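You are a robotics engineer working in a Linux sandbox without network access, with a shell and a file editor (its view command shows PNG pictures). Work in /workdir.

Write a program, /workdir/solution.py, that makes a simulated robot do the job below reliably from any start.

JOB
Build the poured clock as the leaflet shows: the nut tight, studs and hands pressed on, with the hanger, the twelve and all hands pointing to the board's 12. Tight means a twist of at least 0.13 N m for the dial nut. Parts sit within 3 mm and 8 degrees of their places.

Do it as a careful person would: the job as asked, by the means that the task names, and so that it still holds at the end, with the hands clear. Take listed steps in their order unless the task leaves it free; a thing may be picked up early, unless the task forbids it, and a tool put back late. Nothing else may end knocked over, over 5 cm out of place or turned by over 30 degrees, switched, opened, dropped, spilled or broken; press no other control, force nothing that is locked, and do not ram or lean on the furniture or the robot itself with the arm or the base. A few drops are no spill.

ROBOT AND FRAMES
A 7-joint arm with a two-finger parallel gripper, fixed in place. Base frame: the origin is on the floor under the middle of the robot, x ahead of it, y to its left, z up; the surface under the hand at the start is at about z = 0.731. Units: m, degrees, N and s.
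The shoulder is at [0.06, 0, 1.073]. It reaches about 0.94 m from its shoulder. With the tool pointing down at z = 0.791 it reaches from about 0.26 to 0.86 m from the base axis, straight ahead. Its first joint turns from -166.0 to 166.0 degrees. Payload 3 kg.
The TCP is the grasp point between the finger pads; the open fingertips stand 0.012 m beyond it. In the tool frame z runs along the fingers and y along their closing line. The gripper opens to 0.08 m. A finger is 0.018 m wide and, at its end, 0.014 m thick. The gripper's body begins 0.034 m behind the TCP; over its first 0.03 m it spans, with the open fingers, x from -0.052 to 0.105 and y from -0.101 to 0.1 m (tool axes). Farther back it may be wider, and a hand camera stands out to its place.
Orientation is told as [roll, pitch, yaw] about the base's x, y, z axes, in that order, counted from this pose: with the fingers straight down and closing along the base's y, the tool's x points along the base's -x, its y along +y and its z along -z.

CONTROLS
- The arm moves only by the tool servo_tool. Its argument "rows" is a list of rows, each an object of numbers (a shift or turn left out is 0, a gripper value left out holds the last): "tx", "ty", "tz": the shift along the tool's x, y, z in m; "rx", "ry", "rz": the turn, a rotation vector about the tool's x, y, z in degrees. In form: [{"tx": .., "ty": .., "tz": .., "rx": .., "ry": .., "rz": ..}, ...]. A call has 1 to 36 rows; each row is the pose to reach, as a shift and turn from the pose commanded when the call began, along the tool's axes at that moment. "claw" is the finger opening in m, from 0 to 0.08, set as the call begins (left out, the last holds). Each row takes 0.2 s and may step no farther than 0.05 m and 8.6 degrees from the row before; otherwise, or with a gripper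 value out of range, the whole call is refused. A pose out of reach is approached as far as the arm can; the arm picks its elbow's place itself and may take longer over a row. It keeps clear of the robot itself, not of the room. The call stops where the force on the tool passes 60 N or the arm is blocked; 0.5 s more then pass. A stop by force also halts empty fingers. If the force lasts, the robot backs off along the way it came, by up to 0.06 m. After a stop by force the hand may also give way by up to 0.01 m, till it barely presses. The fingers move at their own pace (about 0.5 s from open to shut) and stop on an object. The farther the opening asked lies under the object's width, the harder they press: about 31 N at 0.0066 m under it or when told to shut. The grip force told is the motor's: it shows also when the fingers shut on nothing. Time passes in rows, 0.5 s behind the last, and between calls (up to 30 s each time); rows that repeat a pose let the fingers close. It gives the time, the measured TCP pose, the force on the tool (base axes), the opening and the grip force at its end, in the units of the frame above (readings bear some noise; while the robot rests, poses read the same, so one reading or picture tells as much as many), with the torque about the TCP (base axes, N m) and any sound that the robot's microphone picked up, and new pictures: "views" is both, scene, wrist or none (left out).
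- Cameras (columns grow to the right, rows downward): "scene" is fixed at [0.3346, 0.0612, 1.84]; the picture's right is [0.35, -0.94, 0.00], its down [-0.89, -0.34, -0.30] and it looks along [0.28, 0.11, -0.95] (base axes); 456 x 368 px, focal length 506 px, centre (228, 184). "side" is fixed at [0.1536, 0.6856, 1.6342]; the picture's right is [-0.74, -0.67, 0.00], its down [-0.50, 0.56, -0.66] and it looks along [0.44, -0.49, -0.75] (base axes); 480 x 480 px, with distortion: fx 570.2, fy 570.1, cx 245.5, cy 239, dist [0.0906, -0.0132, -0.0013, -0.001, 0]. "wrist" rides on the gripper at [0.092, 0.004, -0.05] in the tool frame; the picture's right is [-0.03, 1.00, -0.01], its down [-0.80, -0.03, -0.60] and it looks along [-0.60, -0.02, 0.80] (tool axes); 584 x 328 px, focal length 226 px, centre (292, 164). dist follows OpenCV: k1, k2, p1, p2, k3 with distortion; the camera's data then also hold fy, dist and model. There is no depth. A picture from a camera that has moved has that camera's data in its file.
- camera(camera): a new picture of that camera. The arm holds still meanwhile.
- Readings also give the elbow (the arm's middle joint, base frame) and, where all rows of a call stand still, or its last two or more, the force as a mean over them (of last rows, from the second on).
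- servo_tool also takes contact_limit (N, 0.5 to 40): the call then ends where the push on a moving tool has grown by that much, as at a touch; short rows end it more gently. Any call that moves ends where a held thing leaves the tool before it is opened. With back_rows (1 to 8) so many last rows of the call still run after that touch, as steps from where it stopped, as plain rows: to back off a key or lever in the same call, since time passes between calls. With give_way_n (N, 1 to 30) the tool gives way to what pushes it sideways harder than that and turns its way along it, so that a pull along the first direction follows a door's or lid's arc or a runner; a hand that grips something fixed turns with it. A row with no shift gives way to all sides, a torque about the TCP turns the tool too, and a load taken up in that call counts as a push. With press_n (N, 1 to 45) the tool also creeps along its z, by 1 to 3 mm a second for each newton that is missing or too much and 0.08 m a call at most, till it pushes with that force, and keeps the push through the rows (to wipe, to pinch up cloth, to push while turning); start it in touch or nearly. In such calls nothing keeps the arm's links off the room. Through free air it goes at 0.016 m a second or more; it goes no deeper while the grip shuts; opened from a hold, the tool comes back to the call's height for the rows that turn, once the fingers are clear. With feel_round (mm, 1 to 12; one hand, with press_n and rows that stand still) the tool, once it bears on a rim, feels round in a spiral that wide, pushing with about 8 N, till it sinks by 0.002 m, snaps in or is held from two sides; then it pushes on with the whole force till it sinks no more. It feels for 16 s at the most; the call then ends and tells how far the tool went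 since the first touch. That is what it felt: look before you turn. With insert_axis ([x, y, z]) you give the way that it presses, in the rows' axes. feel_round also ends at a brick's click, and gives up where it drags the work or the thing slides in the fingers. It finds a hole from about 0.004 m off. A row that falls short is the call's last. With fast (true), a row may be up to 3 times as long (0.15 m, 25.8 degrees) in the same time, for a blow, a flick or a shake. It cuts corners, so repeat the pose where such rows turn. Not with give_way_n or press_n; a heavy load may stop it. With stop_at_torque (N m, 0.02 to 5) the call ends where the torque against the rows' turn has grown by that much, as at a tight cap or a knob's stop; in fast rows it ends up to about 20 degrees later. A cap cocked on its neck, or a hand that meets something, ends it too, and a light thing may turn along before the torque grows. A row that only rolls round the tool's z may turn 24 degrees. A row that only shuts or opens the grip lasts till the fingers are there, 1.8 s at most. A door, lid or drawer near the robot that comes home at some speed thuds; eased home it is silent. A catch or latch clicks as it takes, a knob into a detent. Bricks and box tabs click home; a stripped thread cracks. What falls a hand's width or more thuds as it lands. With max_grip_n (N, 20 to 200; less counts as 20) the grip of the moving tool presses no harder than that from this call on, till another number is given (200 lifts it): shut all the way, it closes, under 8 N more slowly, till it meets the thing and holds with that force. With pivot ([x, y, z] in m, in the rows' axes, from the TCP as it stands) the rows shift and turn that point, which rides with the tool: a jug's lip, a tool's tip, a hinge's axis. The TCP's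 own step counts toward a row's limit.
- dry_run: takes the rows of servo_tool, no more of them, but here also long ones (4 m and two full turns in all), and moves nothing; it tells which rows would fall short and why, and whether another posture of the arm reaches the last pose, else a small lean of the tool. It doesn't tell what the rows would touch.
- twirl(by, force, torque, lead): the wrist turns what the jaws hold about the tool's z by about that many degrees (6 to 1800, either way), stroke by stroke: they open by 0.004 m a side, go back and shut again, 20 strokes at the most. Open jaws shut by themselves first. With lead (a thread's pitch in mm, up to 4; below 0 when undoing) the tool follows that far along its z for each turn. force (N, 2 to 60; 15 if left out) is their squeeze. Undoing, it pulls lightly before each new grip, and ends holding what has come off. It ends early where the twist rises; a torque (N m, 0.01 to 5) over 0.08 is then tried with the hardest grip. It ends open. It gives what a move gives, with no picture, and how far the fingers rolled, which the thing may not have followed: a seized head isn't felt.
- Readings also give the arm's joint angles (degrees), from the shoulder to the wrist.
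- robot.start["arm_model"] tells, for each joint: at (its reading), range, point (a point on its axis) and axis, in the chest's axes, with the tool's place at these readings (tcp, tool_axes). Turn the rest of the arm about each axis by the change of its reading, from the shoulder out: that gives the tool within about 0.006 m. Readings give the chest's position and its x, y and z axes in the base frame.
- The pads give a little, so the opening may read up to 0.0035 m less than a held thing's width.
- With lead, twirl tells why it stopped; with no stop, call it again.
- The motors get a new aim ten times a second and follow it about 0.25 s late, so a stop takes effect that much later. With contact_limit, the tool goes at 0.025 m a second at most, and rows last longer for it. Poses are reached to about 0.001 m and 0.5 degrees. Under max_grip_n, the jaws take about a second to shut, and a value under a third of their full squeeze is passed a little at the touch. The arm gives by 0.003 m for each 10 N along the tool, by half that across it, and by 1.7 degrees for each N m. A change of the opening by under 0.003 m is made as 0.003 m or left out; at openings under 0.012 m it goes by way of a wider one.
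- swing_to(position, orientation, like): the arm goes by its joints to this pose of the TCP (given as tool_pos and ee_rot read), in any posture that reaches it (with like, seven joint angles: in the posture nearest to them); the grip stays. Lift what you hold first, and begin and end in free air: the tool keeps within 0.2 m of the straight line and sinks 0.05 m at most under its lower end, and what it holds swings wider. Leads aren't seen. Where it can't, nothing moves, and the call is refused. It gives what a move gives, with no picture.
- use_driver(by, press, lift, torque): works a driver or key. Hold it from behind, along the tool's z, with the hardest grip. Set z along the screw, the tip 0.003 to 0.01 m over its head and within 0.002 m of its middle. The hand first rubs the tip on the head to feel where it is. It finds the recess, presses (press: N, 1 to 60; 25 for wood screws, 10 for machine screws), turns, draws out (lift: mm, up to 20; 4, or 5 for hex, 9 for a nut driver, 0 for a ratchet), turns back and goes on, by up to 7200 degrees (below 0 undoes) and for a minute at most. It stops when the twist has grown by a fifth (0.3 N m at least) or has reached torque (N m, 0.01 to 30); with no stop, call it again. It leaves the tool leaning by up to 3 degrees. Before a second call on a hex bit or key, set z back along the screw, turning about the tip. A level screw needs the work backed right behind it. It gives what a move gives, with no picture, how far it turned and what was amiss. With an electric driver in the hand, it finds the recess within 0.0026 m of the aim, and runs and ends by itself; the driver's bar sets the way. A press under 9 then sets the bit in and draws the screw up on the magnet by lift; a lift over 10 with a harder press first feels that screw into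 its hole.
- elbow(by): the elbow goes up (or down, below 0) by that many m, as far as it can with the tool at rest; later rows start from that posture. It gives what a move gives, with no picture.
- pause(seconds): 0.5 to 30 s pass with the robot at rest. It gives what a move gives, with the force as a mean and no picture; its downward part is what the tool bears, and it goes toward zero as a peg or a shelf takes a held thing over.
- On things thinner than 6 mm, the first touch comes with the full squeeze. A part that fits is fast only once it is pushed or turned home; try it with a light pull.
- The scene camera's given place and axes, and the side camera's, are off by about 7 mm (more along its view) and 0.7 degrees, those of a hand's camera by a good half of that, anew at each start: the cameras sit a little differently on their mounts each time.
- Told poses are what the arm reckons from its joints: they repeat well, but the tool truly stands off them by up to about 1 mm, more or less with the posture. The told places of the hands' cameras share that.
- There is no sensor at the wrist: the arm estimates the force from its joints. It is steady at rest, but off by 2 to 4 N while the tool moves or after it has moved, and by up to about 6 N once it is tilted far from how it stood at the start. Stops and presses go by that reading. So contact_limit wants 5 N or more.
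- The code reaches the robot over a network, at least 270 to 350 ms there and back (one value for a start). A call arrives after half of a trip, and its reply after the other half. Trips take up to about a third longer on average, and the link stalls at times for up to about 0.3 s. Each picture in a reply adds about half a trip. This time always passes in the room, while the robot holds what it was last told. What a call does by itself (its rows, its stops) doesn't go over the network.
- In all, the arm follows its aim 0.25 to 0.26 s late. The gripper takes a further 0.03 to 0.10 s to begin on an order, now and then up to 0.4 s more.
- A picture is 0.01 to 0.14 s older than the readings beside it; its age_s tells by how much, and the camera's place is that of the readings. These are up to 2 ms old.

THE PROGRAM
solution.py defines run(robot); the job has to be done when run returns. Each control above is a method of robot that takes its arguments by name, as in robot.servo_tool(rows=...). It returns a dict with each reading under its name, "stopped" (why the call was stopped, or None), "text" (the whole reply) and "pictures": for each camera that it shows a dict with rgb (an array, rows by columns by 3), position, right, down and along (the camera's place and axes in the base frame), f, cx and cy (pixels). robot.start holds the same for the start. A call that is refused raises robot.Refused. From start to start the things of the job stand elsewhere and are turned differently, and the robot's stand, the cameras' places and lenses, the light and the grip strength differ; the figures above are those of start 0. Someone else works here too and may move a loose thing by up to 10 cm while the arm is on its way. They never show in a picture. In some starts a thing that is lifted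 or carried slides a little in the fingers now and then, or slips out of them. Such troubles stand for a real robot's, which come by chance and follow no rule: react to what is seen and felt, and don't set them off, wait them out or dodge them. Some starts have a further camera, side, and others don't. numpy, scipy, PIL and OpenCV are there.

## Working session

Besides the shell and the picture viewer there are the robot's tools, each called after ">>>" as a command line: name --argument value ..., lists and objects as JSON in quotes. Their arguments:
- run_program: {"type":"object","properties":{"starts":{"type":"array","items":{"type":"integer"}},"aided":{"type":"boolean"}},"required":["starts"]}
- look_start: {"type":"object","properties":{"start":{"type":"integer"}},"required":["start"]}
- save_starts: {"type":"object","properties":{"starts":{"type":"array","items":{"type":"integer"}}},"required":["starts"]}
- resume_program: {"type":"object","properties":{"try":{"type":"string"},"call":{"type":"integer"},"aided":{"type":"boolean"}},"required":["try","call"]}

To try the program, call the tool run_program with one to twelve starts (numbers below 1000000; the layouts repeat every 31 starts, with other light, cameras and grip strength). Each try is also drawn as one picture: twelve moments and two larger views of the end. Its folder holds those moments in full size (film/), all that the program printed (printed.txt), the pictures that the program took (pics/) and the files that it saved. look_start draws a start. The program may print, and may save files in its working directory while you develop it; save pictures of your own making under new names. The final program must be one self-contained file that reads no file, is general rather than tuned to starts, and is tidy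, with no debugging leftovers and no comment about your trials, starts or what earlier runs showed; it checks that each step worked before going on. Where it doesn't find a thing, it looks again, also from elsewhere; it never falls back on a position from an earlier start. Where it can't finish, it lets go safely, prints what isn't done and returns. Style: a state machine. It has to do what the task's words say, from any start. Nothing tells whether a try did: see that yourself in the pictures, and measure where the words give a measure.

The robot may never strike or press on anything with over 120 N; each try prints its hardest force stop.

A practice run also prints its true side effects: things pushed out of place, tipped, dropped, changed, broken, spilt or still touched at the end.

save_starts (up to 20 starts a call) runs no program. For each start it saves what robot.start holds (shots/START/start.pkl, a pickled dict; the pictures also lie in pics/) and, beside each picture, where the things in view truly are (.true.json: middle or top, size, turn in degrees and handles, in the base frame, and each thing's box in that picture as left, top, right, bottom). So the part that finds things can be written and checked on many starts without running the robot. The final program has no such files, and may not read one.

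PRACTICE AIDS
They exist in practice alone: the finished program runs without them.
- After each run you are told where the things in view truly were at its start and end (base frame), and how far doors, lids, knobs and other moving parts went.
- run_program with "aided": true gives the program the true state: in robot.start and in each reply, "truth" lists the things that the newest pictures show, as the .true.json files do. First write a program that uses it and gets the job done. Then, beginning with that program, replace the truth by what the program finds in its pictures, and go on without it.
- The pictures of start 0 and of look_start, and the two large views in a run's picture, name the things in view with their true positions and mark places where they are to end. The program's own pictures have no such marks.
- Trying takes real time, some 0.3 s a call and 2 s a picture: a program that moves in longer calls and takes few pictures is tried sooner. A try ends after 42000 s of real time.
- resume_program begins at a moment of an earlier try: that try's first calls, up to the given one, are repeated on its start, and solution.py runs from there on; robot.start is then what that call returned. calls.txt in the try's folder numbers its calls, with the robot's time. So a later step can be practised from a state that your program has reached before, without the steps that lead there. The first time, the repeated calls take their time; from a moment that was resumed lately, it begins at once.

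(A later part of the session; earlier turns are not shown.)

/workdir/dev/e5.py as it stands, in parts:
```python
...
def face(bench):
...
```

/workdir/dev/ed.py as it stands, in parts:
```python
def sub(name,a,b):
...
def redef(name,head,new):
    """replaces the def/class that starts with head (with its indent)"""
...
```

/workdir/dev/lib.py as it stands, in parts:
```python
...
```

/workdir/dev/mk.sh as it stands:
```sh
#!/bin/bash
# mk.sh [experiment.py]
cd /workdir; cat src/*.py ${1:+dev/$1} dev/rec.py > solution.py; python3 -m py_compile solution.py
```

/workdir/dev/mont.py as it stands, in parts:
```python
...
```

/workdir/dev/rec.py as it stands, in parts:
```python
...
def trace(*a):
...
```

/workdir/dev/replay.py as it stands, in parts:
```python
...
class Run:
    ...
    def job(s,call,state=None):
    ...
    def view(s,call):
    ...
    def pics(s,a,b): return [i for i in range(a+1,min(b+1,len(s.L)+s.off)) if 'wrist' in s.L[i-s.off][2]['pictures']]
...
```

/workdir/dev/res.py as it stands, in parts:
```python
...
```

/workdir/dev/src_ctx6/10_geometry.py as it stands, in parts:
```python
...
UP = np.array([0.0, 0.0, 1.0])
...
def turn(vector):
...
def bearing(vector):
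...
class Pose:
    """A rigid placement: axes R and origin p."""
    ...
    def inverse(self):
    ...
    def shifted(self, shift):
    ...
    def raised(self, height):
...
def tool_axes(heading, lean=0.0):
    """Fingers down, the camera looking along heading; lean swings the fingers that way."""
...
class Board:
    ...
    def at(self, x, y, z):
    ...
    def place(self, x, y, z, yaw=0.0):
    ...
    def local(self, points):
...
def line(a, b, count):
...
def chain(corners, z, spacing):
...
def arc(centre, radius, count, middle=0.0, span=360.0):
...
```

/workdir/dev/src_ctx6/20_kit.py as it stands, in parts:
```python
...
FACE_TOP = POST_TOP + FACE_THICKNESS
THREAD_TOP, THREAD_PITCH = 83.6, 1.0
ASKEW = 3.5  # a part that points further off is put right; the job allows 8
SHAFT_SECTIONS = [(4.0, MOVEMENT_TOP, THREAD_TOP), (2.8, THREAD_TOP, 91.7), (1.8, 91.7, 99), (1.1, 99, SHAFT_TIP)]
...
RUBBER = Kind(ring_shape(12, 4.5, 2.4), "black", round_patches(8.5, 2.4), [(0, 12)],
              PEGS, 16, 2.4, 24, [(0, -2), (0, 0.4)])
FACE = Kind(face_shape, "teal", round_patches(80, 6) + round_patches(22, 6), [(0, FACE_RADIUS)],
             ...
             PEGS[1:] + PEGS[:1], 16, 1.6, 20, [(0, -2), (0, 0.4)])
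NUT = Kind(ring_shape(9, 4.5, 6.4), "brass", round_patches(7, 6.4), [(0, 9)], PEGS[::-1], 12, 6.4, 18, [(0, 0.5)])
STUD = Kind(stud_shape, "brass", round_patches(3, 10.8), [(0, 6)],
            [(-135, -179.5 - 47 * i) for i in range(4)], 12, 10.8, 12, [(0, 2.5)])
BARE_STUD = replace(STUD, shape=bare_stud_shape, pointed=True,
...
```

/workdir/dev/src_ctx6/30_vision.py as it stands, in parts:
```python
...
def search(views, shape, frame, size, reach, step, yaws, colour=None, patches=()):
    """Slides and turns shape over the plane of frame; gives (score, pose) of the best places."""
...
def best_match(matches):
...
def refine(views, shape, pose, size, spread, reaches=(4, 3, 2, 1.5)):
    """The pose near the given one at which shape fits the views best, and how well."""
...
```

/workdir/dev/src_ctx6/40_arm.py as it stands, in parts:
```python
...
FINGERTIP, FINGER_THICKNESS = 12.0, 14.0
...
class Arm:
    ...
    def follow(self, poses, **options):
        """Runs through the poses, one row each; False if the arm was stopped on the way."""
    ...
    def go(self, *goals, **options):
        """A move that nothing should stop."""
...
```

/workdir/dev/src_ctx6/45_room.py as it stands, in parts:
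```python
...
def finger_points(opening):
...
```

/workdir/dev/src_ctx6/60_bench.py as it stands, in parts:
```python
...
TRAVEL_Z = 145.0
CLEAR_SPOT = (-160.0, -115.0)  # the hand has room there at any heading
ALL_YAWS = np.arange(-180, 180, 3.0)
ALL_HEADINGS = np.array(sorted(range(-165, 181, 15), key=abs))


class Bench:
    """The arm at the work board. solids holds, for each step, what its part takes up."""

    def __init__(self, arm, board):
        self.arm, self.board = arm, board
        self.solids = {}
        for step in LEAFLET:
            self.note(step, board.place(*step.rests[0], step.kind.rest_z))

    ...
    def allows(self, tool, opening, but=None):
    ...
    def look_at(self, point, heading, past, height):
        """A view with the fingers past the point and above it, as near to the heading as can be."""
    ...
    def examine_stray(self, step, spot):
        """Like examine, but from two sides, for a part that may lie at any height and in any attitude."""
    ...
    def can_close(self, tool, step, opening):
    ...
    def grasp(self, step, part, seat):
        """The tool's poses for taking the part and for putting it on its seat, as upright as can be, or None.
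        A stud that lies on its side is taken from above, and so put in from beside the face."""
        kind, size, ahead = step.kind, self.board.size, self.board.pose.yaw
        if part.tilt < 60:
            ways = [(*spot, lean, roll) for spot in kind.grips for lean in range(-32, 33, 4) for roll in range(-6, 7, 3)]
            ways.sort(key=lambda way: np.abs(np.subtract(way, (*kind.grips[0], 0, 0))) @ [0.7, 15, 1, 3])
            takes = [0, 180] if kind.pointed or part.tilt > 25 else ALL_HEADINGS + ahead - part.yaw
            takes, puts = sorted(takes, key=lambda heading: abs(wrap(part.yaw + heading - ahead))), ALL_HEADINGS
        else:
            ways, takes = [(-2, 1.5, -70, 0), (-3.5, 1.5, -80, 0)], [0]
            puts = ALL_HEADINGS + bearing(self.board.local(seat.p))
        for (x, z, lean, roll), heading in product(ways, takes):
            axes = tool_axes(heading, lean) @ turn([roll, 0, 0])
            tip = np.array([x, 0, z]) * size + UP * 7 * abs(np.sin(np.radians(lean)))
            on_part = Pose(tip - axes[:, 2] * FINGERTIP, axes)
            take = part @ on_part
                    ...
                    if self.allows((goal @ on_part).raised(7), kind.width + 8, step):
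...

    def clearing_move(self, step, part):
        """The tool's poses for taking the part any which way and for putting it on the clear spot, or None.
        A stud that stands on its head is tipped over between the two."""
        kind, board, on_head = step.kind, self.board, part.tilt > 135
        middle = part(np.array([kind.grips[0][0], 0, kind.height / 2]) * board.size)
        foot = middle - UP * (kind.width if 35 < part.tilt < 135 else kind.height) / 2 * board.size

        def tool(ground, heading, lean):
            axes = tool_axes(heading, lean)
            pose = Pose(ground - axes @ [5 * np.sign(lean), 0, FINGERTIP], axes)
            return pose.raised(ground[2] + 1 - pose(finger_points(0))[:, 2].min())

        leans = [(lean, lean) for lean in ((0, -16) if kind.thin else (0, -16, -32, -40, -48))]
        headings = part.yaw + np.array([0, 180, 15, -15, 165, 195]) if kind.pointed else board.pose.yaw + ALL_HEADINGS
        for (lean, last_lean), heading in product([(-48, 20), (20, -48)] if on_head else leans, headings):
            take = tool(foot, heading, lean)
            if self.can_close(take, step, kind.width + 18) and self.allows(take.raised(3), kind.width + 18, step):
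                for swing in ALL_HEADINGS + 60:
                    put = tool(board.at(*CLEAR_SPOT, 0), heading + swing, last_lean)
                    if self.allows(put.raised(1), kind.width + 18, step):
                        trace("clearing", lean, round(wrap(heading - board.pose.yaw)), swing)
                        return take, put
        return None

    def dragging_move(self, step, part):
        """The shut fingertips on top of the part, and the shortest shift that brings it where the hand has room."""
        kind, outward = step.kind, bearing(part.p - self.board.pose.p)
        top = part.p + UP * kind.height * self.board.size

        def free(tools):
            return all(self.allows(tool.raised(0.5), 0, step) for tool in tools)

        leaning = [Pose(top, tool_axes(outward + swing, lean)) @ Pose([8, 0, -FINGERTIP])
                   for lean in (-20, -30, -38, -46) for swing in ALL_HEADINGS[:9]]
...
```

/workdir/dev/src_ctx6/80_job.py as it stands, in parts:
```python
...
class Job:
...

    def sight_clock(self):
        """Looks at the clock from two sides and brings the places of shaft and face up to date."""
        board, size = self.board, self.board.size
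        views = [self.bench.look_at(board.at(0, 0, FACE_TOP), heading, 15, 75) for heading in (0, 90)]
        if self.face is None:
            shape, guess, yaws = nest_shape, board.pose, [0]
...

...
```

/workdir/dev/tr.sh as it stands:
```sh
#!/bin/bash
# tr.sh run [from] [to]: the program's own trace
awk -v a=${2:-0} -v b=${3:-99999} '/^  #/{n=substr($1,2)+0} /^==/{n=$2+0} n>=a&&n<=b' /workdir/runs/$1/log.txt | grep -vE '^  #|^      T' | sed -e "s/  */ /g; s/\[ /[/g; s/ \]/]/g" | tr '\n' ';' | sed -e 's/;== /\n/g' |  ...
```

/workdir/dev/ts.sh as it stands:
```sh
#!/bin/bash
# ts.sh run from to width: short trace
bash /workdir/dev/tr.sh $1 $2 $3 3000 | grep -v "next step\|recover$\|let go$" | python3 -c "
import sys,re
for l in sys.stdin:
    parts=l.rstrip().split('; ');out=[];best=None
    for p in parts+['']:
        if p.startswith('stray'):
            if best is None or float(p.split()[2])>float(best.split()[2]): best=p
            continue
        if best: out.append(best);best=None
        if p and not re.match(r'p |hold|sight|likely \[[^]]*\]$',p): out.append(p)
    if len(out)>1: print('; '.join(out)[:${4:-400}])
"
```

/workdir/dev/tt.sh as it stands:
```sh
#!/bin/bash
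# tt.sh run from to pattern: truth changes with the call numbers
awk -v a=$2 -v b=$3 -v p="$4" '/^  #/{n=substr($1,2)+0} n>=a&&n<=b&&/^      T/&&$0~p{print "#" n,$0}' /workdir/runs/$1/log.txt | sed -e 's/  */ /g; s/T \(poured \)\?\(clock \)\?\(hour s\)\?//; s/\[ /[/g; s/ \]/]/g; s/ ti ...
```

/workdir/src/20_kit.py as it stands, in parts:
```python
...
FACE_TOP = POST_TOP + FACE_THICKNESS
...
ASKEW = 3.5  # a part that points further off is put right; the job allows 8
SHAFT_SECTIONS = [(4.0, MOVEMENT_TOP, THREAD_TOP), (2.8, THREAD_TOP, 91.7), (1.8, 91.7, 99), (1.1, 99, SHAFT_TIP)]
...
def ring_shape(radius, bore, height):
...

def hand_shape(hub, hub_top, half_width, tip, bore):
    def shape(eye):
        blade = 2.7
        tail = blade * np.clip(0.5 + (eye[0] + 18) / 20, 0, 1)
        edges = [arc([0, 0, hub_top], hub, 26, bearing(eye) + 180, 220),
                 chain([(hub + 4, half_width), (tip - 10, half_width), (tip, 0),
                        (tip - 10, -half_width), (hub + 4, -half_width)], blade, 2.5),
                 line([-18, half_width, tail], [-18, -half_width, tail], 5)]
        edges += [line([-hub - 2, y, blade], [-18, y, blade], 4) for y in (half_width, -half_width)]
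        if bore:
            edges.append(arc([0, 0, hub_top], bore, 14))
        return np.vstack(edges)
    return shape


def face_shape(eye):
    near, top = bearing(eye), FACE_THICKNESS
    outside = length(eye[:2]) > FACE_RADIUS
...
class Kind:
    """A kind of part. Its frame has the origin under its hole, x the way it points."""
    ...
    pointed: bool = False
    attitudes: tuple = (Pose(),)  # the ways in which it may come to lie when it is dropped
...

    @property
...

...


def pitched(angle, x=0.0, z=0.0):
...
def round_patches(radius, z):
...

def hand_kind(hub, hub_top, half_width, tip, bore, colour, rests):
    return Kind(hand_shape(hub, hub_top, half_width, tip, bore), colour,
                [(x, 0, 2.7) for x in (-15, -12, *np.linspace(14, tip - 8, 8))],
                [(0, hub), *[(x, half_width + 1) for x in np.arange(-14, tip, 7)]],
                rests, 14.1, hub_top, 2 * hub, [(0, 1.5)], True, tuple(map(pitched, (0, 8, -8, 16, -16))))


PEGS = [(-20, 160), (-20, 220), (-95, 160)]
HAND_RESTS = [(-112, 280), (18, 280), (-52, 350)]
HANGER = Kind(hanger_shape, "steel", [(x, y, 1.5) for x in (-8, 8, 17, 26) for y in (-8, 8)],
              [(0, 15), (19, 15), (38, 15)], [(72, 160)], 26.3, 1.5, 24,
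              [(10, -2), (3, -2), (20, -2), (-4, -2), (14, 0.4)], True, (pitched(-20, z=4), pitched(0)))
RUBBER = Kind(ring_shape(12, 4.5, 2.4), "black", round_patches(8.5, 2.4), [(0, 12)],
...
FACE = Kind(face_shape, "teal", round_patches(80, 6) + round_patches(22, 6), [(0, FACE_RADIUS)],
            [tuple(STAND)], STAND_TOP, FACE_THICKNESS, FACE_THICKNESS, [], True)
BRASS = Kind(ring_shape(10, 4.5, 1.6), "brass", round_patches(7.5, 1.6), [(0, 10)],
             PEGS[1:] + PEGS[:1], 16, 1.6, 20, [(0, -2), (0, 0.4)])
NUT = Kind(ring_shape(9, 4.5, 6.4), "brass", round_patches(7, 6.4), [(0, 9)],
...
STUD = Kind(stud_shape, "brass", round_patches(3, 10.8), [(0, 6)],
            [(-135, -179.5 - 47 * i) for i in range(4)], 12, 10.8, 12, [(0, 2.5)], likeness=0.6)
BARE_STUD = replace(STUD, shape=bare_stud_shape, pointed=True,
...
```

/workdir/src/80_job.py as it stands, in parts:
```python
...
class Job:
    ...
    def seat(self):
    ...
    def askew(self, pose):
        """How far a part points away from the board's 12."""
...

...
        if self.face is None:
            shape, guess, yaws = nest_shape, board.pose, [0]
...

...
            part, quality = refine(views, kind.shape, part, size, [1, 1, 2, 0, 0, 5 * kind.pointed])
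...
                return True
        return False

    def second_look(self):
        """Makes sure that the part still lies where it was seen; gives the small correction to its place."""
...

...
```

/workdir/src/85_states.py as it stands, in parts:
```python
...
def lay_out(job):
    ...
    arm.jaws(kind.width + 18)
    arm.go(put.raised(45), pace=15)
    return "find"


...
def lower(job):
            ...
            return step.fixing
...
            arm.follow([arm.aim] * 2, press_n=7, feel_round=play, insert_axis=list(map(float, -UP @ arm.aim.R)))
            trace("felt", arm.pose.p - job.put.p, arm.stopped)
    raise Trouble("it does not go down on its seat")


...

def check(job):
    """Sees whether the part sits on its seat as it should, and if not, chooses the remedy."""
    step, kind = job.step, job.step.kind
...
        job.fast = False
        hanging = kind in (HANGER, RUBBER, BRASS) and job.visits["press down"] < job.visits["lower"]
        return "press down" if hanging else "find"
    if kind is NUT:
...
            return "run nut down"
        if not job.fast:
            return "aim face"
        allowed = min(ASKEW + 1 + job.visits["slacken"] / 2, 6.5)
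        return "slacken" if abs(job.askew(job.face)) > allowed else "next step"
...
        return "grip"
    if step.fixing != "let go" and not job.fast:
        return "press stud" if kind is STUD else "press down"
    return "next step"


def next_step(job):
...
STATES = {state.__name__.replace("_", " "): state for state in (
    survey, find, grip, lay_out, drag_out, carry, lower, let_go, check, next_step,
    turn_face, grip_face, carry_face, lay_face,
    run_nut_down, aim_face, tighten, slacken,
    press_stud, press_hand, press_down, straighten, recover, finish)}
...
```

```bash
cd /workdir/dev && cp -r ../src src_ctx6 && cat > /tmp/e.py <<'E'
from ed import *
sub('20','''    attitudes: tuple = (Pose(),)  # the ways in which it may come to lie when it is dropped
''','''    attitudes: tuple = (Pose(),)  # the ways in which it may come to lie when it is dropped
    likeness: float = 0.5         # the score that tells it from its empty seat
''')
sub('20','PEGS, 16, 2.4, 24, [(0, -2), (0, 0.4)])','PEGS, 16, 2.4, 24, [(0, -2), (0, 0.4)], likeness=0.44)')
sub('20','''NUT = Kind(ring_shape(9, 4.5, 6.4), "brass", round_patches(7, 6.4), [(0, 9)], PEGS[::-1], 12, 6.4, 18, [(0, 0.5)])''',
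'''NUT = Kind(ring_shape(9, 4.5, 6.4), "brass", round_patches(7, 6.4), [(0, 9)],
           PEGS[::-1], 12, 6.4, 18, [(0, 0.5)], likeness=0.68)''')
sub('20','12, 10.8, 12, [(0, 2.5)])','12, 10.8, 12, [(0, 2.5)], likeness=0.6)')
sub('80','''    def sight_clock(self):
        """Looks at the clock from two sides and brings the places of shaft and face up to date."""
        board, size = self.board, self.board.size
        views = [self.bench.look_at(board.at(0, 0, FACE_TOP), heading, 15, 75) for heading in (0, 90)]
''','''    def sight_clock(self, swing=0):
        """Looks at the clock from two sides, new ones after a setback, and updates the places of shaft and face."""
        board, size, first = self.board, self.board.size, swing + 20 * (self.visits["recover"] % 3)
        views = [self.bench.look_at(board.at(0, 0, FACE_TOP), heading, 15, 75) for heading in (first, first + 90)]
''')
sub('80','''    def second_look(self):''','''    def see_on_seat(self):
        """Whether the part shows on its seat. A glint can blur it, so a no is confirmed from elsewhere."""
        kind, size = self.step.kind, self.board.size
        yaws, heights = ALL_YAWS if kind.pointed else [0], range(7) if kind is NUT else [0]
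        for swing in (0, -45):
            views = self.sight_clock(swing)
            score, part = best_match(search(views, kind.shape, self.seat().raised(height), size, 1.4, 0.7, yaws,
                                            kind.colour, kind.patches)[0] for height in heights)
            part, quality = refine(views, kind.shape, part, size, [1, 1, 2, 0, 0, 5 * kind.pointed])
            trace("check", score, quality, part.p - self.seat().p, self.askew(part))
            if score > kind.likeness - 0.1 * self.fast and quality > 0.5:
                self.part, self.view = part, views[0]
                return True
        return False

    def second_look(self):''')
redef('85','def check(job):','''
def check(job):
    """Sees whether the part sits on its seat as it should, and if not, chooses the remedy."""
    step, kind = job.step, job.step.kind
    if not job.see_on_seat():
        job.fast = False
        hanging = kind in (HANGER, RUBBER, BRASS) and job.visits["press down"] < job.visits["lower"]
        return "press down" if hanging else "find"
    if kind is NUT:
        if job.part.p[2] > job.seat().p[2] + 1.5:
            return "run nut down"
        if not job.fast:
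            return "aim face"
        allowed = min(ASKEW + 1 + job.visits["slacken"] / 2, 6.5)
        return "slacken" if abs(job.askew(job.face)) > allowed else "next step"
    if kind is not FACE and kind.pointed and abs(job.askew(job.part)) > ASKEW:
        return "grip"
    if step.fixing != "let go" and not job.fast:
        return "press stud" if kind is STUD else "press down"
    return "next step"
''')
sub('85','''        arm.follow([arm.aim] * 2, press_n=7, feel_round=play, insert_axis=list(map(float, -UP @ arm.aim.R)))
        trace("felt", arm.pose.p - job.put.p, arm.stopped)
''','''        if step.kind is not STUD or arm.pose.p[2] < home + STUD_PIN + 2.5:
            arm.follow([arm.aim] * 2, press_n=7, feel_round=play, insert_axis=list(map(float, -UP @ arm.aim.R)))
            trace("felt", arm.pose.p - job.put.p, arm.stopped)
''')
sub('20','THREAD_TOP, THREAD_PITCH = 83.6, 1.0\n','THREAD_TOP, THREAD_PITCH, STUD_PIN = 83.6, 1.0, 5.0\n')
E
PYTHONPATH=. python3 /tmp/e.py && sed -i "s/m=re.match(r'  in hand (\\\\S+)/m=re.match(r'  in hand ([\\\\d.]+)/" sm.sh && sed -i 's/float(m\[1\])<.6 or/float(m[1])<.5 or/' sm.sh && grep -n "in hand" sm.sh | head -2; for f in $(grep -lE "^  check 0\.(3[126]|42) " ../runs/0[2-4]*/log.txt); do echo $f; grep -B8 -E "^  check 0\.(3[126]|42) " $f | grep -E "T rubber|check" | sed 's/  */ /g'; done 2>/dev/null | head -30; bash sm.sh 047 | cut -c1-420
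```

```text
14:        m=re.match(r'  in hand ([\d.]+) (\S+) (\S+)',l)
16:        if l.startswith('  face in hand'): out.append(re.sub(' +',' ',l[2:]))
../runs/027_start6/log.txt
== 61 rubber washer : check
 check 0.36 0.47 [-0.3 -0.6 -1.5] 0.0
../runs/028_start10/log.txt
 T rubber washer [-0.1 0.8 77.7] yaw -22 tilt 29 z [70.3 85.1]
== 56 rubber washer : check
 check 0.42 0.62 [1.4 1.7 3.1] 0.0
../runs/029_start19/log.txt
 T rubber washer [ 0.2 -1. 80.9] yaw -19 tilt 37 z [72.5 89.4]
== 54 rubber washer : check
 check 0.31 0.55 [ 0.1 -0.1 -0.6] 0.0
../runs/039_start29/log.txt
== 70 rubber washer : check
 check 0.32 0.34 [-1.7 -0.4 0. ] 0.0
--- 047_start31
21 hanger in hand 0.7 -0.36 -1.2; face in hand scene 0.96 [ 2. -5.4 0. ] 3.47; 281 stud at 6 carry a move was stopped in row 8: the held thing left the tool; the commanded p; 283 stud at 6:recover; 286 stud at 6:find; 310 stud at 6:grip; 328 stud at 9:lay out; 338 stud at 9:find; 343 stud at 9:grip; 343 stud at 9:lay out; 353 stud at 9:find; 358 stud at 9:grip; 358 stud at 9:lay out; 368 stud at 9:find; 373 stud at 9
--- 047_start34
face in hand scene 0.88 [ 0.4 -3.4 0. ] 3.69; 418 hour hand felt; strokes 0:280 1:56 2:17 3:13; press 29 39 29 21 28 22 14
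--- 047_start36
face in hand scene 0.94 [ 1.5 -3. 0. ] 3.98; strokes 1:191 2:14 3:6; press 21 9 18 13 23 24 8
--- 047_start40
face in hand scene 0.92 [ 1.8 -6.5 0. ] 3.16; 235 dial nut:slacken; 254 dial nut:aim face; 267 dial nut:tighten; 299 dial nut:let go; 301 dial nut:check; 456 hour hand felt; strokes 0:280 0:280 1:253 2:11 3:38 0:280 1:181 2:12 3:16; press 3 3 6 7 0 11 0
--- 047_start42
face in hand scene 0.87 [ 0.4 -0.9 0. ] 3.91; 437 minute hand in hand 0.87 -0.22 -1.04; 444 minute hand felt; strokes 1:21 0:280 0:280 1:62 2:21 3:8; press 25 22 29 12 0 0 0
--- 047_start44
face in hand scene 0.82 [ 1. -1.6 0. ] 3.76; strokes 0:280 1:156 2:40 3:128; press 40 34 42 28 8 0 3
--- 047_start46
face in hand scene 0.9 [ 0.9 -2.9 -0. ] 2.87; 269 stud at 12 felt; 420 hour hand in hand 0.52 0.3 1.29; 427 hour hand felt; strokes 0:280 1:182 2:24 3:10; press 23 23 15 26 0 17 8
--- 047_start48
face in hand scene 0.9 [ 0.9 -1. 0. ] 3.16; strokes 0:280 0:280 1:213 2:67 3:36; press 51 37 42 43 0 0 0
--- 047_start49
face in hand scene 0.89 [-0.9 0.7 0. ] 3.68; 414 minute hand felt; strokes 1:278 2:31 3:16; press 13 14 16 15 0 0 0
--- 047_start50
face in hand scene 0.79 [ 0.4 -2.6 0. ] 3.06; 305 stud at 6:find; 316 stud at 6:grip; 326 stud at 6:carry; 332 stud at 6:lower; 332 stud at 6 felt; 332 stud at 6 felt; 332 stud at 6 felt; 332 stud at 6 felt; 332 stud at 6 lower it does not go down on its seat; 340 stud at 6:recover; 343 stud at 6:check; 343 stud at 6 check the clock does not look as it should; 347 stud at 6:recover; 350 stud at 6:check; 350 stud at 6
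--- 047_start51
face in hand scene 0.86 [ 2.2 -6.6 -0. ] 3.22; 109 brass washer felt; 403 hour hand in hand 0.88 -1.11 3.79; strokes 0:280 1:232 2:12 3:7; press 27 29 39 21 26 27 7
--- 047_start53
21 hanger in hand 0.48 -0.57 0.38; face in hand scene 0.92 [-0.8 2.4 0. ] 4.08; 329 stud at 3 in hand 0.85 1.83 -0.0; 335 stud at 3 felt; 423 hour hand felt; 445 minute hand in hand 0.84 -0.08 5.63; 476 second hand in hand 0.53 -1.23 -2.48; strokes 1:185 2:25 3:83; press 48 37 46 43 0 16 9
```

```bash
cd /workdir/dev && cat > /tmp/e.py <<'E'
from ed import *
sub('85','''        job.fast = False
        hanging''','''        hanging''')
sub('20','likeness=0.44','likeness=0.46')
E
PYTHONPATH=. python3 /tmp/e.py; f=$(grep -l "T minute hand.*tilt 177" ../runs/0*/log.txt); echo $f; r=$(basename $(dirname $f)); bash tt.sh $r 0 9999 'minute' | cut -c1-700; grep "== .*minute" $f | head -20 | tr '\n' ';'; python3 show.py 047_start31 587 589 591 593 crop=230,190,330,260 s=4 cols=4
```

```text
../runs/039_start30/log.txt
#11 minute hand [34.9 282. 17.1] yaw -166;#30 minute hand [34.1 284.1 17.1] yaw -166;#484 minute hand [34.1 284.1 17.1] yaw -165;#485 minute hand [34.1 284.1 43.8] yaw -165;#486 minute hand [30.2 209.1 134.2] yaw -131;#487 minute hand [37.1 80.7 134.2] yaw -58;#488 minute hand [38. 75.7 134.2] yaw -54;#489 minute hand [38. 75.7 79.8] yaw -54;#503 minute hand [80.2 92.5 2.7] yaw 155 tilt 177;#555 minute hand [79.5 91.7 2.7] yaw 155 tilt 177;
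== 474 minute hand : find;== 476 minute hand : grip;== 484 minute hand : carry;== 490 minute hand : recover;== 493 minute hand : find;== 512 minute hand : grip;== 512 minute hand : lay out;== 512 minute hand : recover;== 515 minute hand : find;== 521 minute hand : grip;== 521 minute hand : lay out;== 521 minute hand : recover;== 524 minute hand : find;== 532 minute hand : grip;== 532 minute hand : lay out;== 532 minute hand : recover;== 535 minute hand : find;== 543 minute hand : grip;== 543 minute hand : lay out;== 543 minute hand : recover;
```

View /workdir/v/a.png

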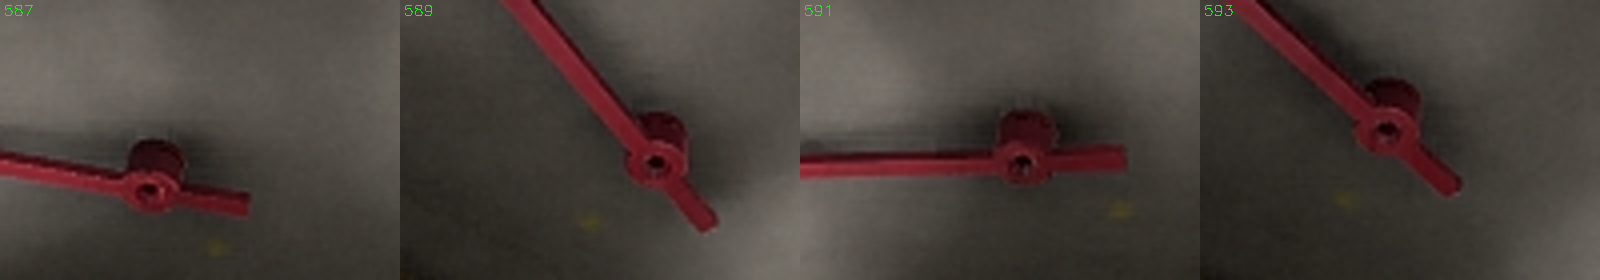

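```bash
cd /workdir/dev && cat > /tmp/e.py <<'E'
from ed import *
redef('20','def hand_shape(','''
def hand_shape(hub, hub_top, half_width, tip, bore):
    """A hand from above or from below. Without a bore it has a cap, with a blind hole under it."""
    def shape(eye):
        above = eye[2] > 0
        blade = 2.7 if above else 0.4
        tail = blade * np.clip(0.5 + (eye[0] + 18) / 20, 0, 1)
        edges = [arc([0, 0, hub_top], hub, 26, bearing(eye) + 180 * above, 220 if above else 170),
                 chain([(hub + 4, half_width), (tip - 10, half_width), (tip, 0),
                        (tip - 10, -half_width), (hub + 4, -half_width)], blade, 2.5),
                 line([-18, half_width, tail], [-18, -half_width, tail], 5)]
        edges += [line([-hub - 2, y, blade], [-18, y, blade], 4) for y in (half_width, -half_width)]
        if bore or not above:
            edges.append(arc([0, 0, hub_top * above], bore or 2, 14))
        return np.vstack(edges)
    return shape
''')
redef('20','def hand_kind(','''
def hand_kind(hub, hub_top, half_width, tip, bore, colour, rests):
    upside_down = Pose(UP * hub_top, turn([180, 0, 0]))
    return Kind(hand_shape(hub, hub_top, half_width, tip, bore), colour,
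                [(x, 0, 2.7) for x in (-15, -12, *np.linspace(14, tip - 8, 8))],
                [(0, hub), *[(x, half_width + 1) for x in np.arange(-14, tip, 7)]],
                rests, 14.1, hub_top, 2 * hub, [(0, 1.5)], True,
                (*map(pitched, (0, 8, -8, 16, -16)), *[pitched(dip) @ upside_down for dip in (4, 13, -6)]), point=tip)
''')
sub('20','''    likeness: float = 0.5         # the score that tells it from its empty seat
''','''    likeness: float = 0.5         # the score that tells it from its empty seat
    point: float = 0.0            # for a hand, the x of its point
''')
redef('60','    def clearing_move(','''
    def clearing_move(self, step, part):
        """The tool's poses for taking the part any which way and for putting it on the clear spot, or None.
        Between the two, a stud on its head is tipped over, and a hand on its back is stood on its point."""
        kind, board, upside_down = step.kind, self.board, part.tilt > 135
        middle, opening = part(np.array([kind.grips[0][0], 0, kind.height / 2]) * board.size), kind.width + 18
        foot = middle - UP * (kind.width if 35 < part.tilt < 135 else kind.height) / 2 * board.size

        def tool(ground, heading, lean):
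            axes = tool_axes(heading, lean)
            pose = Pose(ground - axes @ [5 * np.sign(lean), 0, FINGERTIP], axes)
            return pose.raised(ground[2] + 1 - pose(finger_points(0))[:, 2].min())

        def ways():
            if upside_down and kind.point:
                take, axes = tool(foot, part.yaw, 20), tool_axes(board.pose.yaw + 90, -83)
                on_point = Pose(board.at(*TOPPLING_SPOT, 0) - axes @ take.inverse()(part([kind.point, 0, 0])), axes)
                yield take, (on_point.raised(height) for height in range(0, 20, 2))
            leans = [(lean, lean) for lean in ((0, -16) if kind.thin else (0, -16, -32, -40, -48))]
            headings = np.r_[0, 180, 15, -15, 165, 195] + part.yaw if kind.pointed else ALL_HEADINGS + board.pose.yaw
            for (lean, last), heading in product([(-48, 20), (20, -48)] if upside_down and kind is STUD else leans,
                                                 headings):
                yield tool(foot, heading, lean), (tool(board.at(*CLEAR_SPOT, 0), heading + swing, last)
                                                  for swing in ALL_HEADINGS + 60)

        for take, puts in ways():
            if self.can_close(take, step, opening) and self.allows(take.raised(3), opening, step):
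                for put in puts:
                    if self.allows(put.raised(1), opening, step):
                        trace("clearing", 180 - take.tilt, 180 - put.tilt, board.local(put.p))
                        return take, put
        return None
''')
sub('60','''CLEAR_SPOT = (-160.0, -115.0)  # the hand has room there at any heading
''','''CLEAR_SPOT = (-160.0, -115.0)   # the hand has room there at any heading
TOPPLING_SPOT = (-160.0, 80.0)  # and here it has room to lie level
''')
sub('85','''    arm.go(put.raised(45), pace=15)
    return "find"''','''    arm.go(put.shifted(-45 * put.R[:, 2]), pace=10)
    return "find"''')
E
PYTHONPATH=. python3 /tmp/e.py; cat > t22.py <<'E'
from replay import *
import lib,glob,re
rows=[];lib.trace=lambda *a:rows.append(a)
def pairs(R,a,b):
    p=R.pics(a,b);return p
for r,c,prs in(('047_start31',577,[(589,591,(-15,102,0,170))]),('039_start30',515,[(None,None,(100,83,0,155))]),('047_start31',577,[(636,639,(12,168,0,-147))])):
    R=Run(r);j=R.job(c,'find');B=j.bench;b=j.board
    for p,q,at in prs:
        if p is None: p,q=R.pics(515,521)[:2]
        if p==636: p,q=R.pics(620,639)[-2:]
        vs=[R.view(p),R.view(q)];B.look_at=lambda *a:vs.pop(0);rows.clear()
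        s=B.examine_stray(j.step,b.place(*at))
        print(r,' | '.join('%.2f %.2f z%.0f t%.0f'%(x[1],x[2],x[3][2],x[5]) for x in rows));rows.clear()
        if s: print('  ',B.clearing_move(j.step,s[0]) and rows)
# right side up, on the rests: first look and second look
for r in ('047_start34','047_start36','047_start40','047_start44'):
    R=Run(r)
    for k,s in enumerate(R.S):
        if s[1]=='grip':
            j=R.job(s[0],'grip')
            if j.step.kind.point:
                vs=[R.view(c) for c in R.pics(s[0]-1,R.S[k+1][0])[:2]];j.bench.look_at=lambda *a:vs.pop(0);rows.clear()
                j.bench.examine_stray(j.step,j.part);print(r,j.step.name,'up %.2f %.2f'%max((x[2],x[1]) for x in rows[:5]),'down %.2f %.2f'%max((x[2],x[1]) for x in rows[5:]))
E
OMP_NUM_THREADS=1 timeout 570 python3 t22.py
```

```text
047_start31 0.83 0.63 z2 t1 | 0.74 0.60 z1 t3 | 0.53 0.48 z4 t3 | 0.52 0.42 z1 t10 | 0.30 0.49 z-12 t13 | 0.90 0.92 z1 t174 | 0.65 0.48 z1 t168 | 0.65 0.50 z1 t176
   None
039_start30 1.19 0.52 z5 t4 | 1.11 0.47 z5 t7 | 1.06 0.52 z1 t5 | 0.99 0.28 z10 t17 | 0.67 0.26 z-6 t11 | 1.16 0.52 z-1 t176 | 0.99 0.41 z-0 t168 | 1.05 0.53 z-1 t177
047_start31 0.81 0.66 z1 t6 | 0.77 0.69 z1 t8 | 0.67 0.53 z1 t8 | 0.65 0.59 z2 t13 | 0.54 0.52 z1 t11 | 0.83 0.86 z1 t175 | 0.73 0.67 z1 t170 | 0.69 0.62 z2 t179
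   [('clearing', 15.999999999999972, 15.999999999999972, array([-160.34, -116.55,   15.88]))]
047_start34 hour hand up 0.86 1.01 down 0.67 0.91
047_start34 minute hand up 0.96 1.02 down 0.87 0.89
047_start34 second hand up 0.98 1.00 down 0.76 0.79
047_start36 hour hand up 0.96 1.01 down 0.67 0.88
047_start36 minute hand up 0.93 0.98 down 0.82 0.72
047_start36 second hand up 0.99 1.01 down 0.75 0.80
047_start40 hour hand up 0.94 0.97 down 0.70 0.94
047_start40 minute hand up 0.98 1.05 down 0.82 0.91
047_start40 second hand up 0.98 1.02 down 0.75 0.81
047_start44 hour hand up 0.92 1.02 down 0.69 0.88
047_start44 minute hand up 0.94 0.86 down 0.83 0.70
047_start44 second hand up 0.98 1.03 down 0.71 0.83
```

```bash
cd /workdir/dev && cat > x7.py <<'E'

# turn each hand onto its back first
_grip=STATES['grip'];_flipped=set();_cm=Bench.clearing_move
def _xcm(self,step,part):
    r=_cm(self,step,part)
    if r and r[1].tilt<110: _flipped.add(step.name)
    return r
Bench.clearing_move=_xcm
def xgrip(job):
    k=job.step.kind
    if k.point and job.step.name not in _flipped:
        job.part=job.part@Pose(UP*k.height*job.board.size,turn([180,0,0]));return 'lay out'
    return _grip(job)
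STATES['grip']=xgrip
E
cat > /tmp/e.py <<'E'
from ed import *
sub('60','''        else:
            ways, takes = [(-2, 1.5, -70, 0), (-3.5, 1.5, -80, 0)], [0]''','''        else:
            ways, takes = [(-2, 1.5, -70, 0), (-3.5, 1.5, -80, 0)], [0] * (kind is STUD)''')
E
PYTHONPATH=. python3 /tmp/e.py; grep "== .*hour hand : find" ../runs/047_start36/log.txt; N=$(grep "== .*hour hand : find" ../runs/047_start36/log.txt | head -1 | cut -d' ' -f2); EXP=x7.py python3 res.py 047_start36 $N find; python3 show.py 039_start30 515-521 s=1.3 cols=2
```

```text
== 359 hour hand : find
resume [359, 'find']
```

View /workdir/v/a.png

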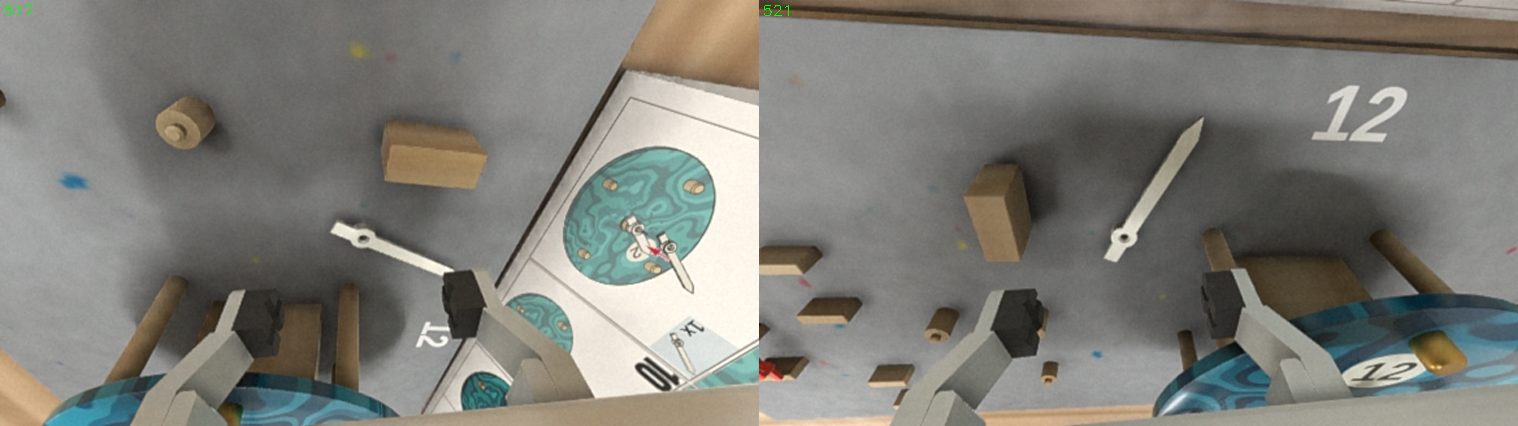

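>>> resume_program --try "047_start36" --call 359 --aided true

```text
start 36: the program ran to its end; ended at 2717 s after 470 calls; force stops 0; side effects: none; picture: runs/048_start36/film.png
truly, at the start (base frame, m): clock hanger middle [0.787, 0.11, 0.76], turned -79.0 degrees; rubber washer middle [0.68, 0.089, 0.758], turned -79.0 degrees; poured clock face middle [0.817, -0.32, 0.799], turned -71.0 degrees; brass washer middle [0.668, 0.148, 0.758], turned 96.0 degrees; dial nut middle [0.607, 0.073, 0.756], turned -68.0 degrees; hour stud middle [0.633, -0.266, 0.756], turned -115.0 degrees; hour stud middle [0.642, -0.312, 0.756], turned -69.0 degrees; hour stud middle [0.651, -0.358, 0.756], turned 145.0 degrees; hour stud middle [0.66, -0.404, 0.756], turned -127.0 degrees; hour hand middle [0.57, 0.185, 0.758], turned 88.0 degrees; minute hand middle [0.714, 0.217, 0.758], turned -79.0 degrees; second hand middle [0.634, 0.273, 0.76], turned -79.0 degrees; clock movement middle [0.731, -0.064, 0.818], turned -79.0 degrees
truly, at the end (base frame, m): clock hanger middle [0.749, -0.059, 0.8], turned -79.0 degrees; rubber washer middle [0.73, -0.063, 0.81], turned -71.0 degrees; poured clock face middle [0.731, -0.063, 0.814], turned -80.0 degrees; brass washer middle [0.73, -0.063, 0.818], turned 89.0 degrees; dial nut middle [0.731, -0.063, 0.822], turned -56.0 degrees; hour stud middle [0.801, -0.051, 0.82], turned -116.0 degrees; hour stud middle [0.743, -0.133, 0.82], turned -69.0 degrees; hour stud middle [0.661, -0.075, 0.82], turned 144.0 degrees; hour stud middle [0.719, 0.007, 0.82], turned -127.0 degrees; hour hand middle [0.744, -0.061, 0.83], turned -79.0 degrees; minute hand middle [0.758, -0.058, 0.837], turned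 -79.0 degrees; second hand middle [0.76, -0.058, 0.845], turned -79.0 degrees; clock movement middle [0.731, -0.063, 0.818], turned -79.0 degrees; clock work board middle [0.711, -0.068, 0.768], turned -79.0 degrees; clock leaflet middle [0.982, -0.029, 0.858], turned -79.0 degrees
stud at 9: done
hour hand: done
minute hand: done
second hand, find: it is nowhere to be seen
second hand, grip: it is no longer where it was
second hand, find: it is nowhere to be seen
second hand: done
The clock is built.
```

```bash
cd /workdir/dev && bash ts.sh 048_start36 359 900 260 | cut -c1-260; bash tt.sh 048_start36 359 900 'hand' | sed 's/ hand//g' | tr ';' '\n' | awk '{z=$5+0} z<30' | tr '\n' ';'
```

```text
== 359 stud at 9 : find; examine 0.95 0.88 [1.8 71.6 76.5] -1.3
361 stud at 9 : check; check 0.8 0.93 [-0.2 -0.1 0.3] -1.3
365 hour hand : find; examine 1.07 0.93 [-96.5 273. 14.1] 167.11
367 hour hand : lay out; clearing 20.0 83.0 [-160. 99.2 50.3]
379 hour hand : find; stray 0.3 0.35 [-173.9 106.2 39.2] -99.71 4.47; likely [-170 90 0] 0.85@-159,127 0.56@-156,139 0.41@-168,93 0.40@-173,74; stray 0.83 0.75 [-160. 127.8 1.1] -100.72 174.65
391 hour hand : lay out; clearing 20.0 83.0 [-160.1 103.3 49.4]
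402 hour hand : find; stray 0.27 0.35 [-173.5 104.5 39.2] -94.92 7.31; likely [-170 90 0] 0.95@-157,126 0.52@-160,136 0.42@-154,77 0.41@-160,108 0.40@-163,71; stray 1.05 0.86 [-158.5 124.9 0.4] -92.17 0.68
414 hour hand : grip; grasp 0 1.5 0 0 88 -180; before grip 0.96 [0.1 -0.2 -0.1]
424 hour hand : carry; in hand 0.86 -0.13 -0.3
430 hour hand : lower; lowered [0.2 -0.1 1.6] 1.65 [1.4 0.5 2.5]
444 hour hand : check; check 0.93 0.79 [-0.2 -0.2 0.3] -0.44
449 minute hand : find; examine 1.07 0.87 [10. 279.3 14.1] -0.05
451 minute hand : lay out; clearing 20.0 83.0 [-160. 105.5 69.6]
462 minute hand : find; stray 0.23 0.37 [-176.5 96.1 52.9] -88.6 9.37; likely [-170 90 0] 0.88@-160,117 0.62@-160,127 0.60@-159,62 0.56@-159,38 0.54@-160,52 0.54@-160,108 0.53@-160,142 0.52@-160,76; stray 0.93 0.78 [-161.4 117.1 0.5] -87.63 176.36
474 minute hand : lay out; clearing 20.0 83.0 [-160.1 109.1 68.8]
485 minute hand : find; stray 0.3 0.4 [-176. 114.1 50.1] -89.08 5.63; likely [-170 90 0] 0.98@-160,139 0.62@-162,151 0.60@-160,61 0.56@-162,86 0.53@-162,124 0.51@-162,76 0.47@-160,165 0.41@-162,96; stray 1.07 0.91 [-160.7 139.4 0.2] -90.0 1.12
497 minute hand : grip; grasp 0 1.5 0 0 -90 0; before grip 0.98 [-0. 0.1 -0.1]
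506 minute hand : carry; in hand 0.93 -0.17 -0.24
512 minute hand : lower; lowered [0. -0.3 2.3] 2.25 [1. -0.3 0.5]
526 minute hand : check; check 1.02 0.87 [-0.3 -0.5 0.7] -0.41
530 second hand : find; examine 1.06 0.96 [-60.5 348.8 14.1] -0.04
532 second hand : lay out; clearing 20.0 83.0 [-160. 104.3 73.5]
543 second hand : find; stray 0.22 0.26 [-173.9 120.1 77.] -96.19 173.79; likely [-170 90 0] 0.74@-145,135 0.59@-157,52 0.58@-145,147 0.54@-148,123 0.54@-154,73 0.53@-141,160 0.52@-159,43 0.50@-156,61; stray 0.77 0.64 [-146.7 134.5 -2.3] -97.23 177.27; likely 
629 second hand : find; stray 0.16 0.28 [-171.8 111. 69.3] -96.38 172.94; likely [-170 90 0] 0.73@-145,133 0.60@-157,50 0.58@-145,147 0.56@-154,73 0.55@-141,159 0.54@-156,61 0.51@-148,123 0.51@-159,41; stray 0.86 0.66 [-148.8 134.2 -0.5] -96.32 6.07
652 second hand : grip; grasp 0 1.5 -4 -3 84 -180; before grip 0.38 [0.1 0.1 0.]; TROUBLE grip it is no longer where it was
658 second hand : find; stray 0.86 0.59 [-148.2 134.2 -0.6] -96.54 5.63; likely [-170 90 0] 0.75@-145,135 0.57@-157,52 0.57@-145,147 0.56@-154,74 0.54@-148,123 0.52@-141,159 0.51@-156,61 0.51@-159,43; stray 0.88 0.62 [-148.4 133.8 -0.8] -96.47 4.85; likely [-7
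743 second hand : find; stray 0.78 0.63 [-148. 134.7 0.7] -96.64 176.17; likely [-170 90 0] 0.73@-145,133 0.61@-157,50 0.57@-145,147 0.55@-154,73 0.53@-141,159 0.52@-148,123 0.52@-157,62 0.52@-159,41; stray 0.81 0.68 [-146.6 134.2 -2.3] -97.38 177.74
766 second hand : drag out; dragging 30 0 160.0
773 second hand : find; stray 0.68 0.89 [-161.2 136.8 1.1] -118.29 173.86
779 second hand : lay out; clearing 20.0 83.0 [-160.3 110.2 72.2]
790 second hand : find; stray 0.36 0.37 [-176.4 119.2 58.8] -90.99 3.81; likely [-170 90 0] 0.97@-157,148 0.66@-159,162 0.60@-160,67 0.58@-160,88 0.57@-163,77 0.57@-157,139 0.57@-156,174 0.53@-162,58; stray 0.92 0.98 [-157.2 148.9 -0.2] -92.8 0.33
802 second hand : grip; grasp 0 1.5 0 0 87 -180; before grip 0.98 [0.2 -0. -0.2]
813 second hand : carry; in hand 0.88 -0.59 0.01
819 second hand : lower; lowered [-0. 0.3 1.8] 1.82 [0. -0.2 -1.4] snap
823 second hand : check; check 1.06 0.83 [-0.1 -0.4 0.2] 0.21
#360 hour [-110.9 274.4 16.7] yaw 167;#360 minute [36.9 278.2 16.7] yaw -0;#360 second [-31. 348.6 18.8] yaw -0;#372 hour [-110.7 275.4 16.7] yaw 168;#378 hour [-162.9 113.1 2.7] yaw 80 tilt 175;#397 hour [-161.5 120. 24.8] yaw 80 tilt 175;#401 hour [-159.3 110.4 2.7] yaw -92;#425 hour [-159.3 110.4 27.8] yaw -92;#455 minute [36.9 278.2 16.7] yaw -1;#461 minute [-160.6 88.1 1.7] yaw 93 tilt 177;#478 minute [-160.6 88.1 1.7] yaw 92 tilt 177;#480 minute [-161.4 94.4 23.8] yaw 92 tilt 177;#484 minute [-161.3 110.7 2.7] yaw -90;#507 minute [-161.3 110.7 27.8] yaw -90;#542 second [-154.6 103.3 3.7] yaw 173 tilt 90;#771 second [-153.6 103.1 3.7] yaw 173 tilt 90;#772 second [-174.9 109.3 1.7] yaw 63 tilt 174;#785 second [-172.5 116. 23.8] yaw 63 tilt 174;#789 second [-158.8 118.4 4.7] yaw -93;#814 second [-158.8 118.4 29.8] yaw -93;;
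```

```bash
cd /workdir/dev && cat > /tmp/e.py <<'E'
from ed import *
redef('20','def hand_kind(','''
def hand_kind(hub, hub_top, half_width, tip, bore, colour, rests):
    on_its_back = [pitched(dip, z=hub_top) @ Pose(R=turn([180, 0, 0])) for dip in (4, 13, -6)]
    on_edge = [pitched(4, z=hub) @ Pose(R=turn([roll, 0, 0])) for roll in (90, -90)]
    return Kind(hand_shape(hub, hub_top, half_width, tip, bore), colour,
                [(x, 0, 2.7) for x in (-15, -12, *np.linspace(14, tip - 8, 8))],
                [(0, hub), *[(x, half_width + 1) for x in np.arange(-14, tip, 7)]],
                rests, 14.1, hub_top, 2 * hub, [(0, 1.5)], True,
                (*map(pitched, (0, 8, -8, 16, -16)), *on_its_back, *on_edge), point=tip)
''')
redef('60','    def clearing_move(','''
    def clearing_move(self, step, part):
        """The tool's poses for taking the part any which way and for laying it out, or None."""
        opening = step.kind.width + 18
        for take, puts in clearing_ways(self.board, step.kind, part):
            if self.can_close(take, step, opening) and self.allows(take.raised(3), opening, step):
                for put in puts:
                    if self.allows(put.raised(1), opening, step):
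                        trace("clearing", 180 - take.tilt, 180 - put.tilt, self.board.local(put.p))
                        return take, put
        return None
''')
sub('60','''class Bench:''','''def at_ground(point, heading, lean):
    """The tool with its fingertips just above the ground, on either side of the point."""
    axes = tool_axes(heading, lean)
    tool = Pose(point - axes @ [5 * np.sign(lean), 0, FINGERTIP], axes)
    return tool.raised(point[2] + 1 - tool(finger_points(0))[:, 2].min())


def clearing_ways(board, kind, part):
    """Yields poses for taking a fallen part, each with poses for letting it go so that it comes to lie better.
    A stud on its head is tipped over, a hand on its back is toppled over its point, and one on edge is rolled."""
    overturned, on_its_side = part.tilt > 135, 35 < part.tilt <= 135
    middle = part(np.array([kind.grips[0][0], 0, kind.height / 2]) * board.size)
    foot = middle - UP * (kind.width if on_its_side else kind.height) / 2 * board.size
    if kind.point and overturned:
        take, axes = at_ground(foot, part.yaw, 20), tool_axes(board.pose.yaw + 90, -83)
        on_point = Pose(board.at(*TOPPLING_SPOT, 0) - axes @ take.inverse()(part([kind.point, 0, 0])), axes)
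        yield take, [on_point.raised(height) for height in range(0, 20, 2)]
    leans = [(lean, lean) for lean in ((0, -16) if kind.thin else (0, -16, -32, -40, -48))]
    headings = np.r_[0, 180, 15, -15, 165, 195] + part.yaw if kind.pointed else ALL_HEADINGS + board.pose.yaw
    for (lean, last_lean), heading in product([(-48, 20), (20, -48)] if kind is STUD and overturned else leans, headings):
        take = at_ground(foot, heading, lean)
        puts = [at_ground(board.at(*CLEAR_SPOT, 0), heading + swing, last_lean) for swing in ALL_HEADINGS + 60]
        if kind.point and on_its_side:
            roll = Pose(R=turn([-37 * np.sign(take.R[:, 1] @ part.R[:, 2]), 0, 0]))
            puts = [put.raised(26) @ roll for put in puts]
        yield take, puts


class Bench:''')
E
PYTHONPATH=. python3 /tmp/e.py; cat > t23.py <<'E'
from replay import *
import lib
rows=[];lib.trace=lambda *a:rows.append(a)
R=Run('048_start36')
for c,e in((629,652),(743,766)):
    j=R.job(c,'find');B=j.bench;b=j.board
    vs=[R.view(p) for p in R.pics(c,e)[-2:]];B.look_at=lambda *a:vs.pop(0);rows.clear();t=time.time()
    s=B.examine_stray(j.step,b.place(-148,134,0,-96))
    print(time.time()-t,' | '.join('%.2f %.2f z%.0f t%.0f'%(x[1],x[2],x[3][2],x[5]) for x in rows));rows.clear()
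    if s: take,put=B.clearing_move(j.step,s[0]);print(rows,(put@take.inverse()@s[0]).tilt,b.pose.R.T@s[0].R[:,2])
E
OMP_NUM_THREADS=1 python3 t23.py; python3 res.py 048_start36 543 find
```

```text
44.67844104766846 0.82 0.56 z2 t1 | 0.88 0.63 z-1 t6 | 0.65 0.41 z-1 t7 | 0.76 0.44 z1 t13 | 0.46 0.43 z-11 t15 | 0.80 0.65 z-0 t176 | 0.74 0.57 z-2 t171 | 0.66 0.42 z0 t177 | 1.07 0.94 z1 t92 | 0.94 0.55 z-5 t94
[('clearing', 0.0, 37.0, array([-160.  , -115.  ,   39.08]))] 55.158866379064044 [-0.99  0.12 -0.04]
43.3758065700531 0.81 0.51 z1 t2 | 0.87 0.59 z-1 t6 | 0.63 0.41 z-1 t7 | 0.75 0.57 z-0 t12 | 0.45 0.42 z-11 t15 | 0.79 0.67 z-2 t178 | 0.73 0.58 z-1 t171 | 0.66 0.42 z0 t177 | 1.07 0.94 z1 t92 | 0.93 0.78 z-0 t89
[('clearing', 0.0, 37.0, array([-160.  , -115.  ,   39.08]))] 55.20693265995649 [-0.99  0.12 -0.04]
resume [543, 'find']
```

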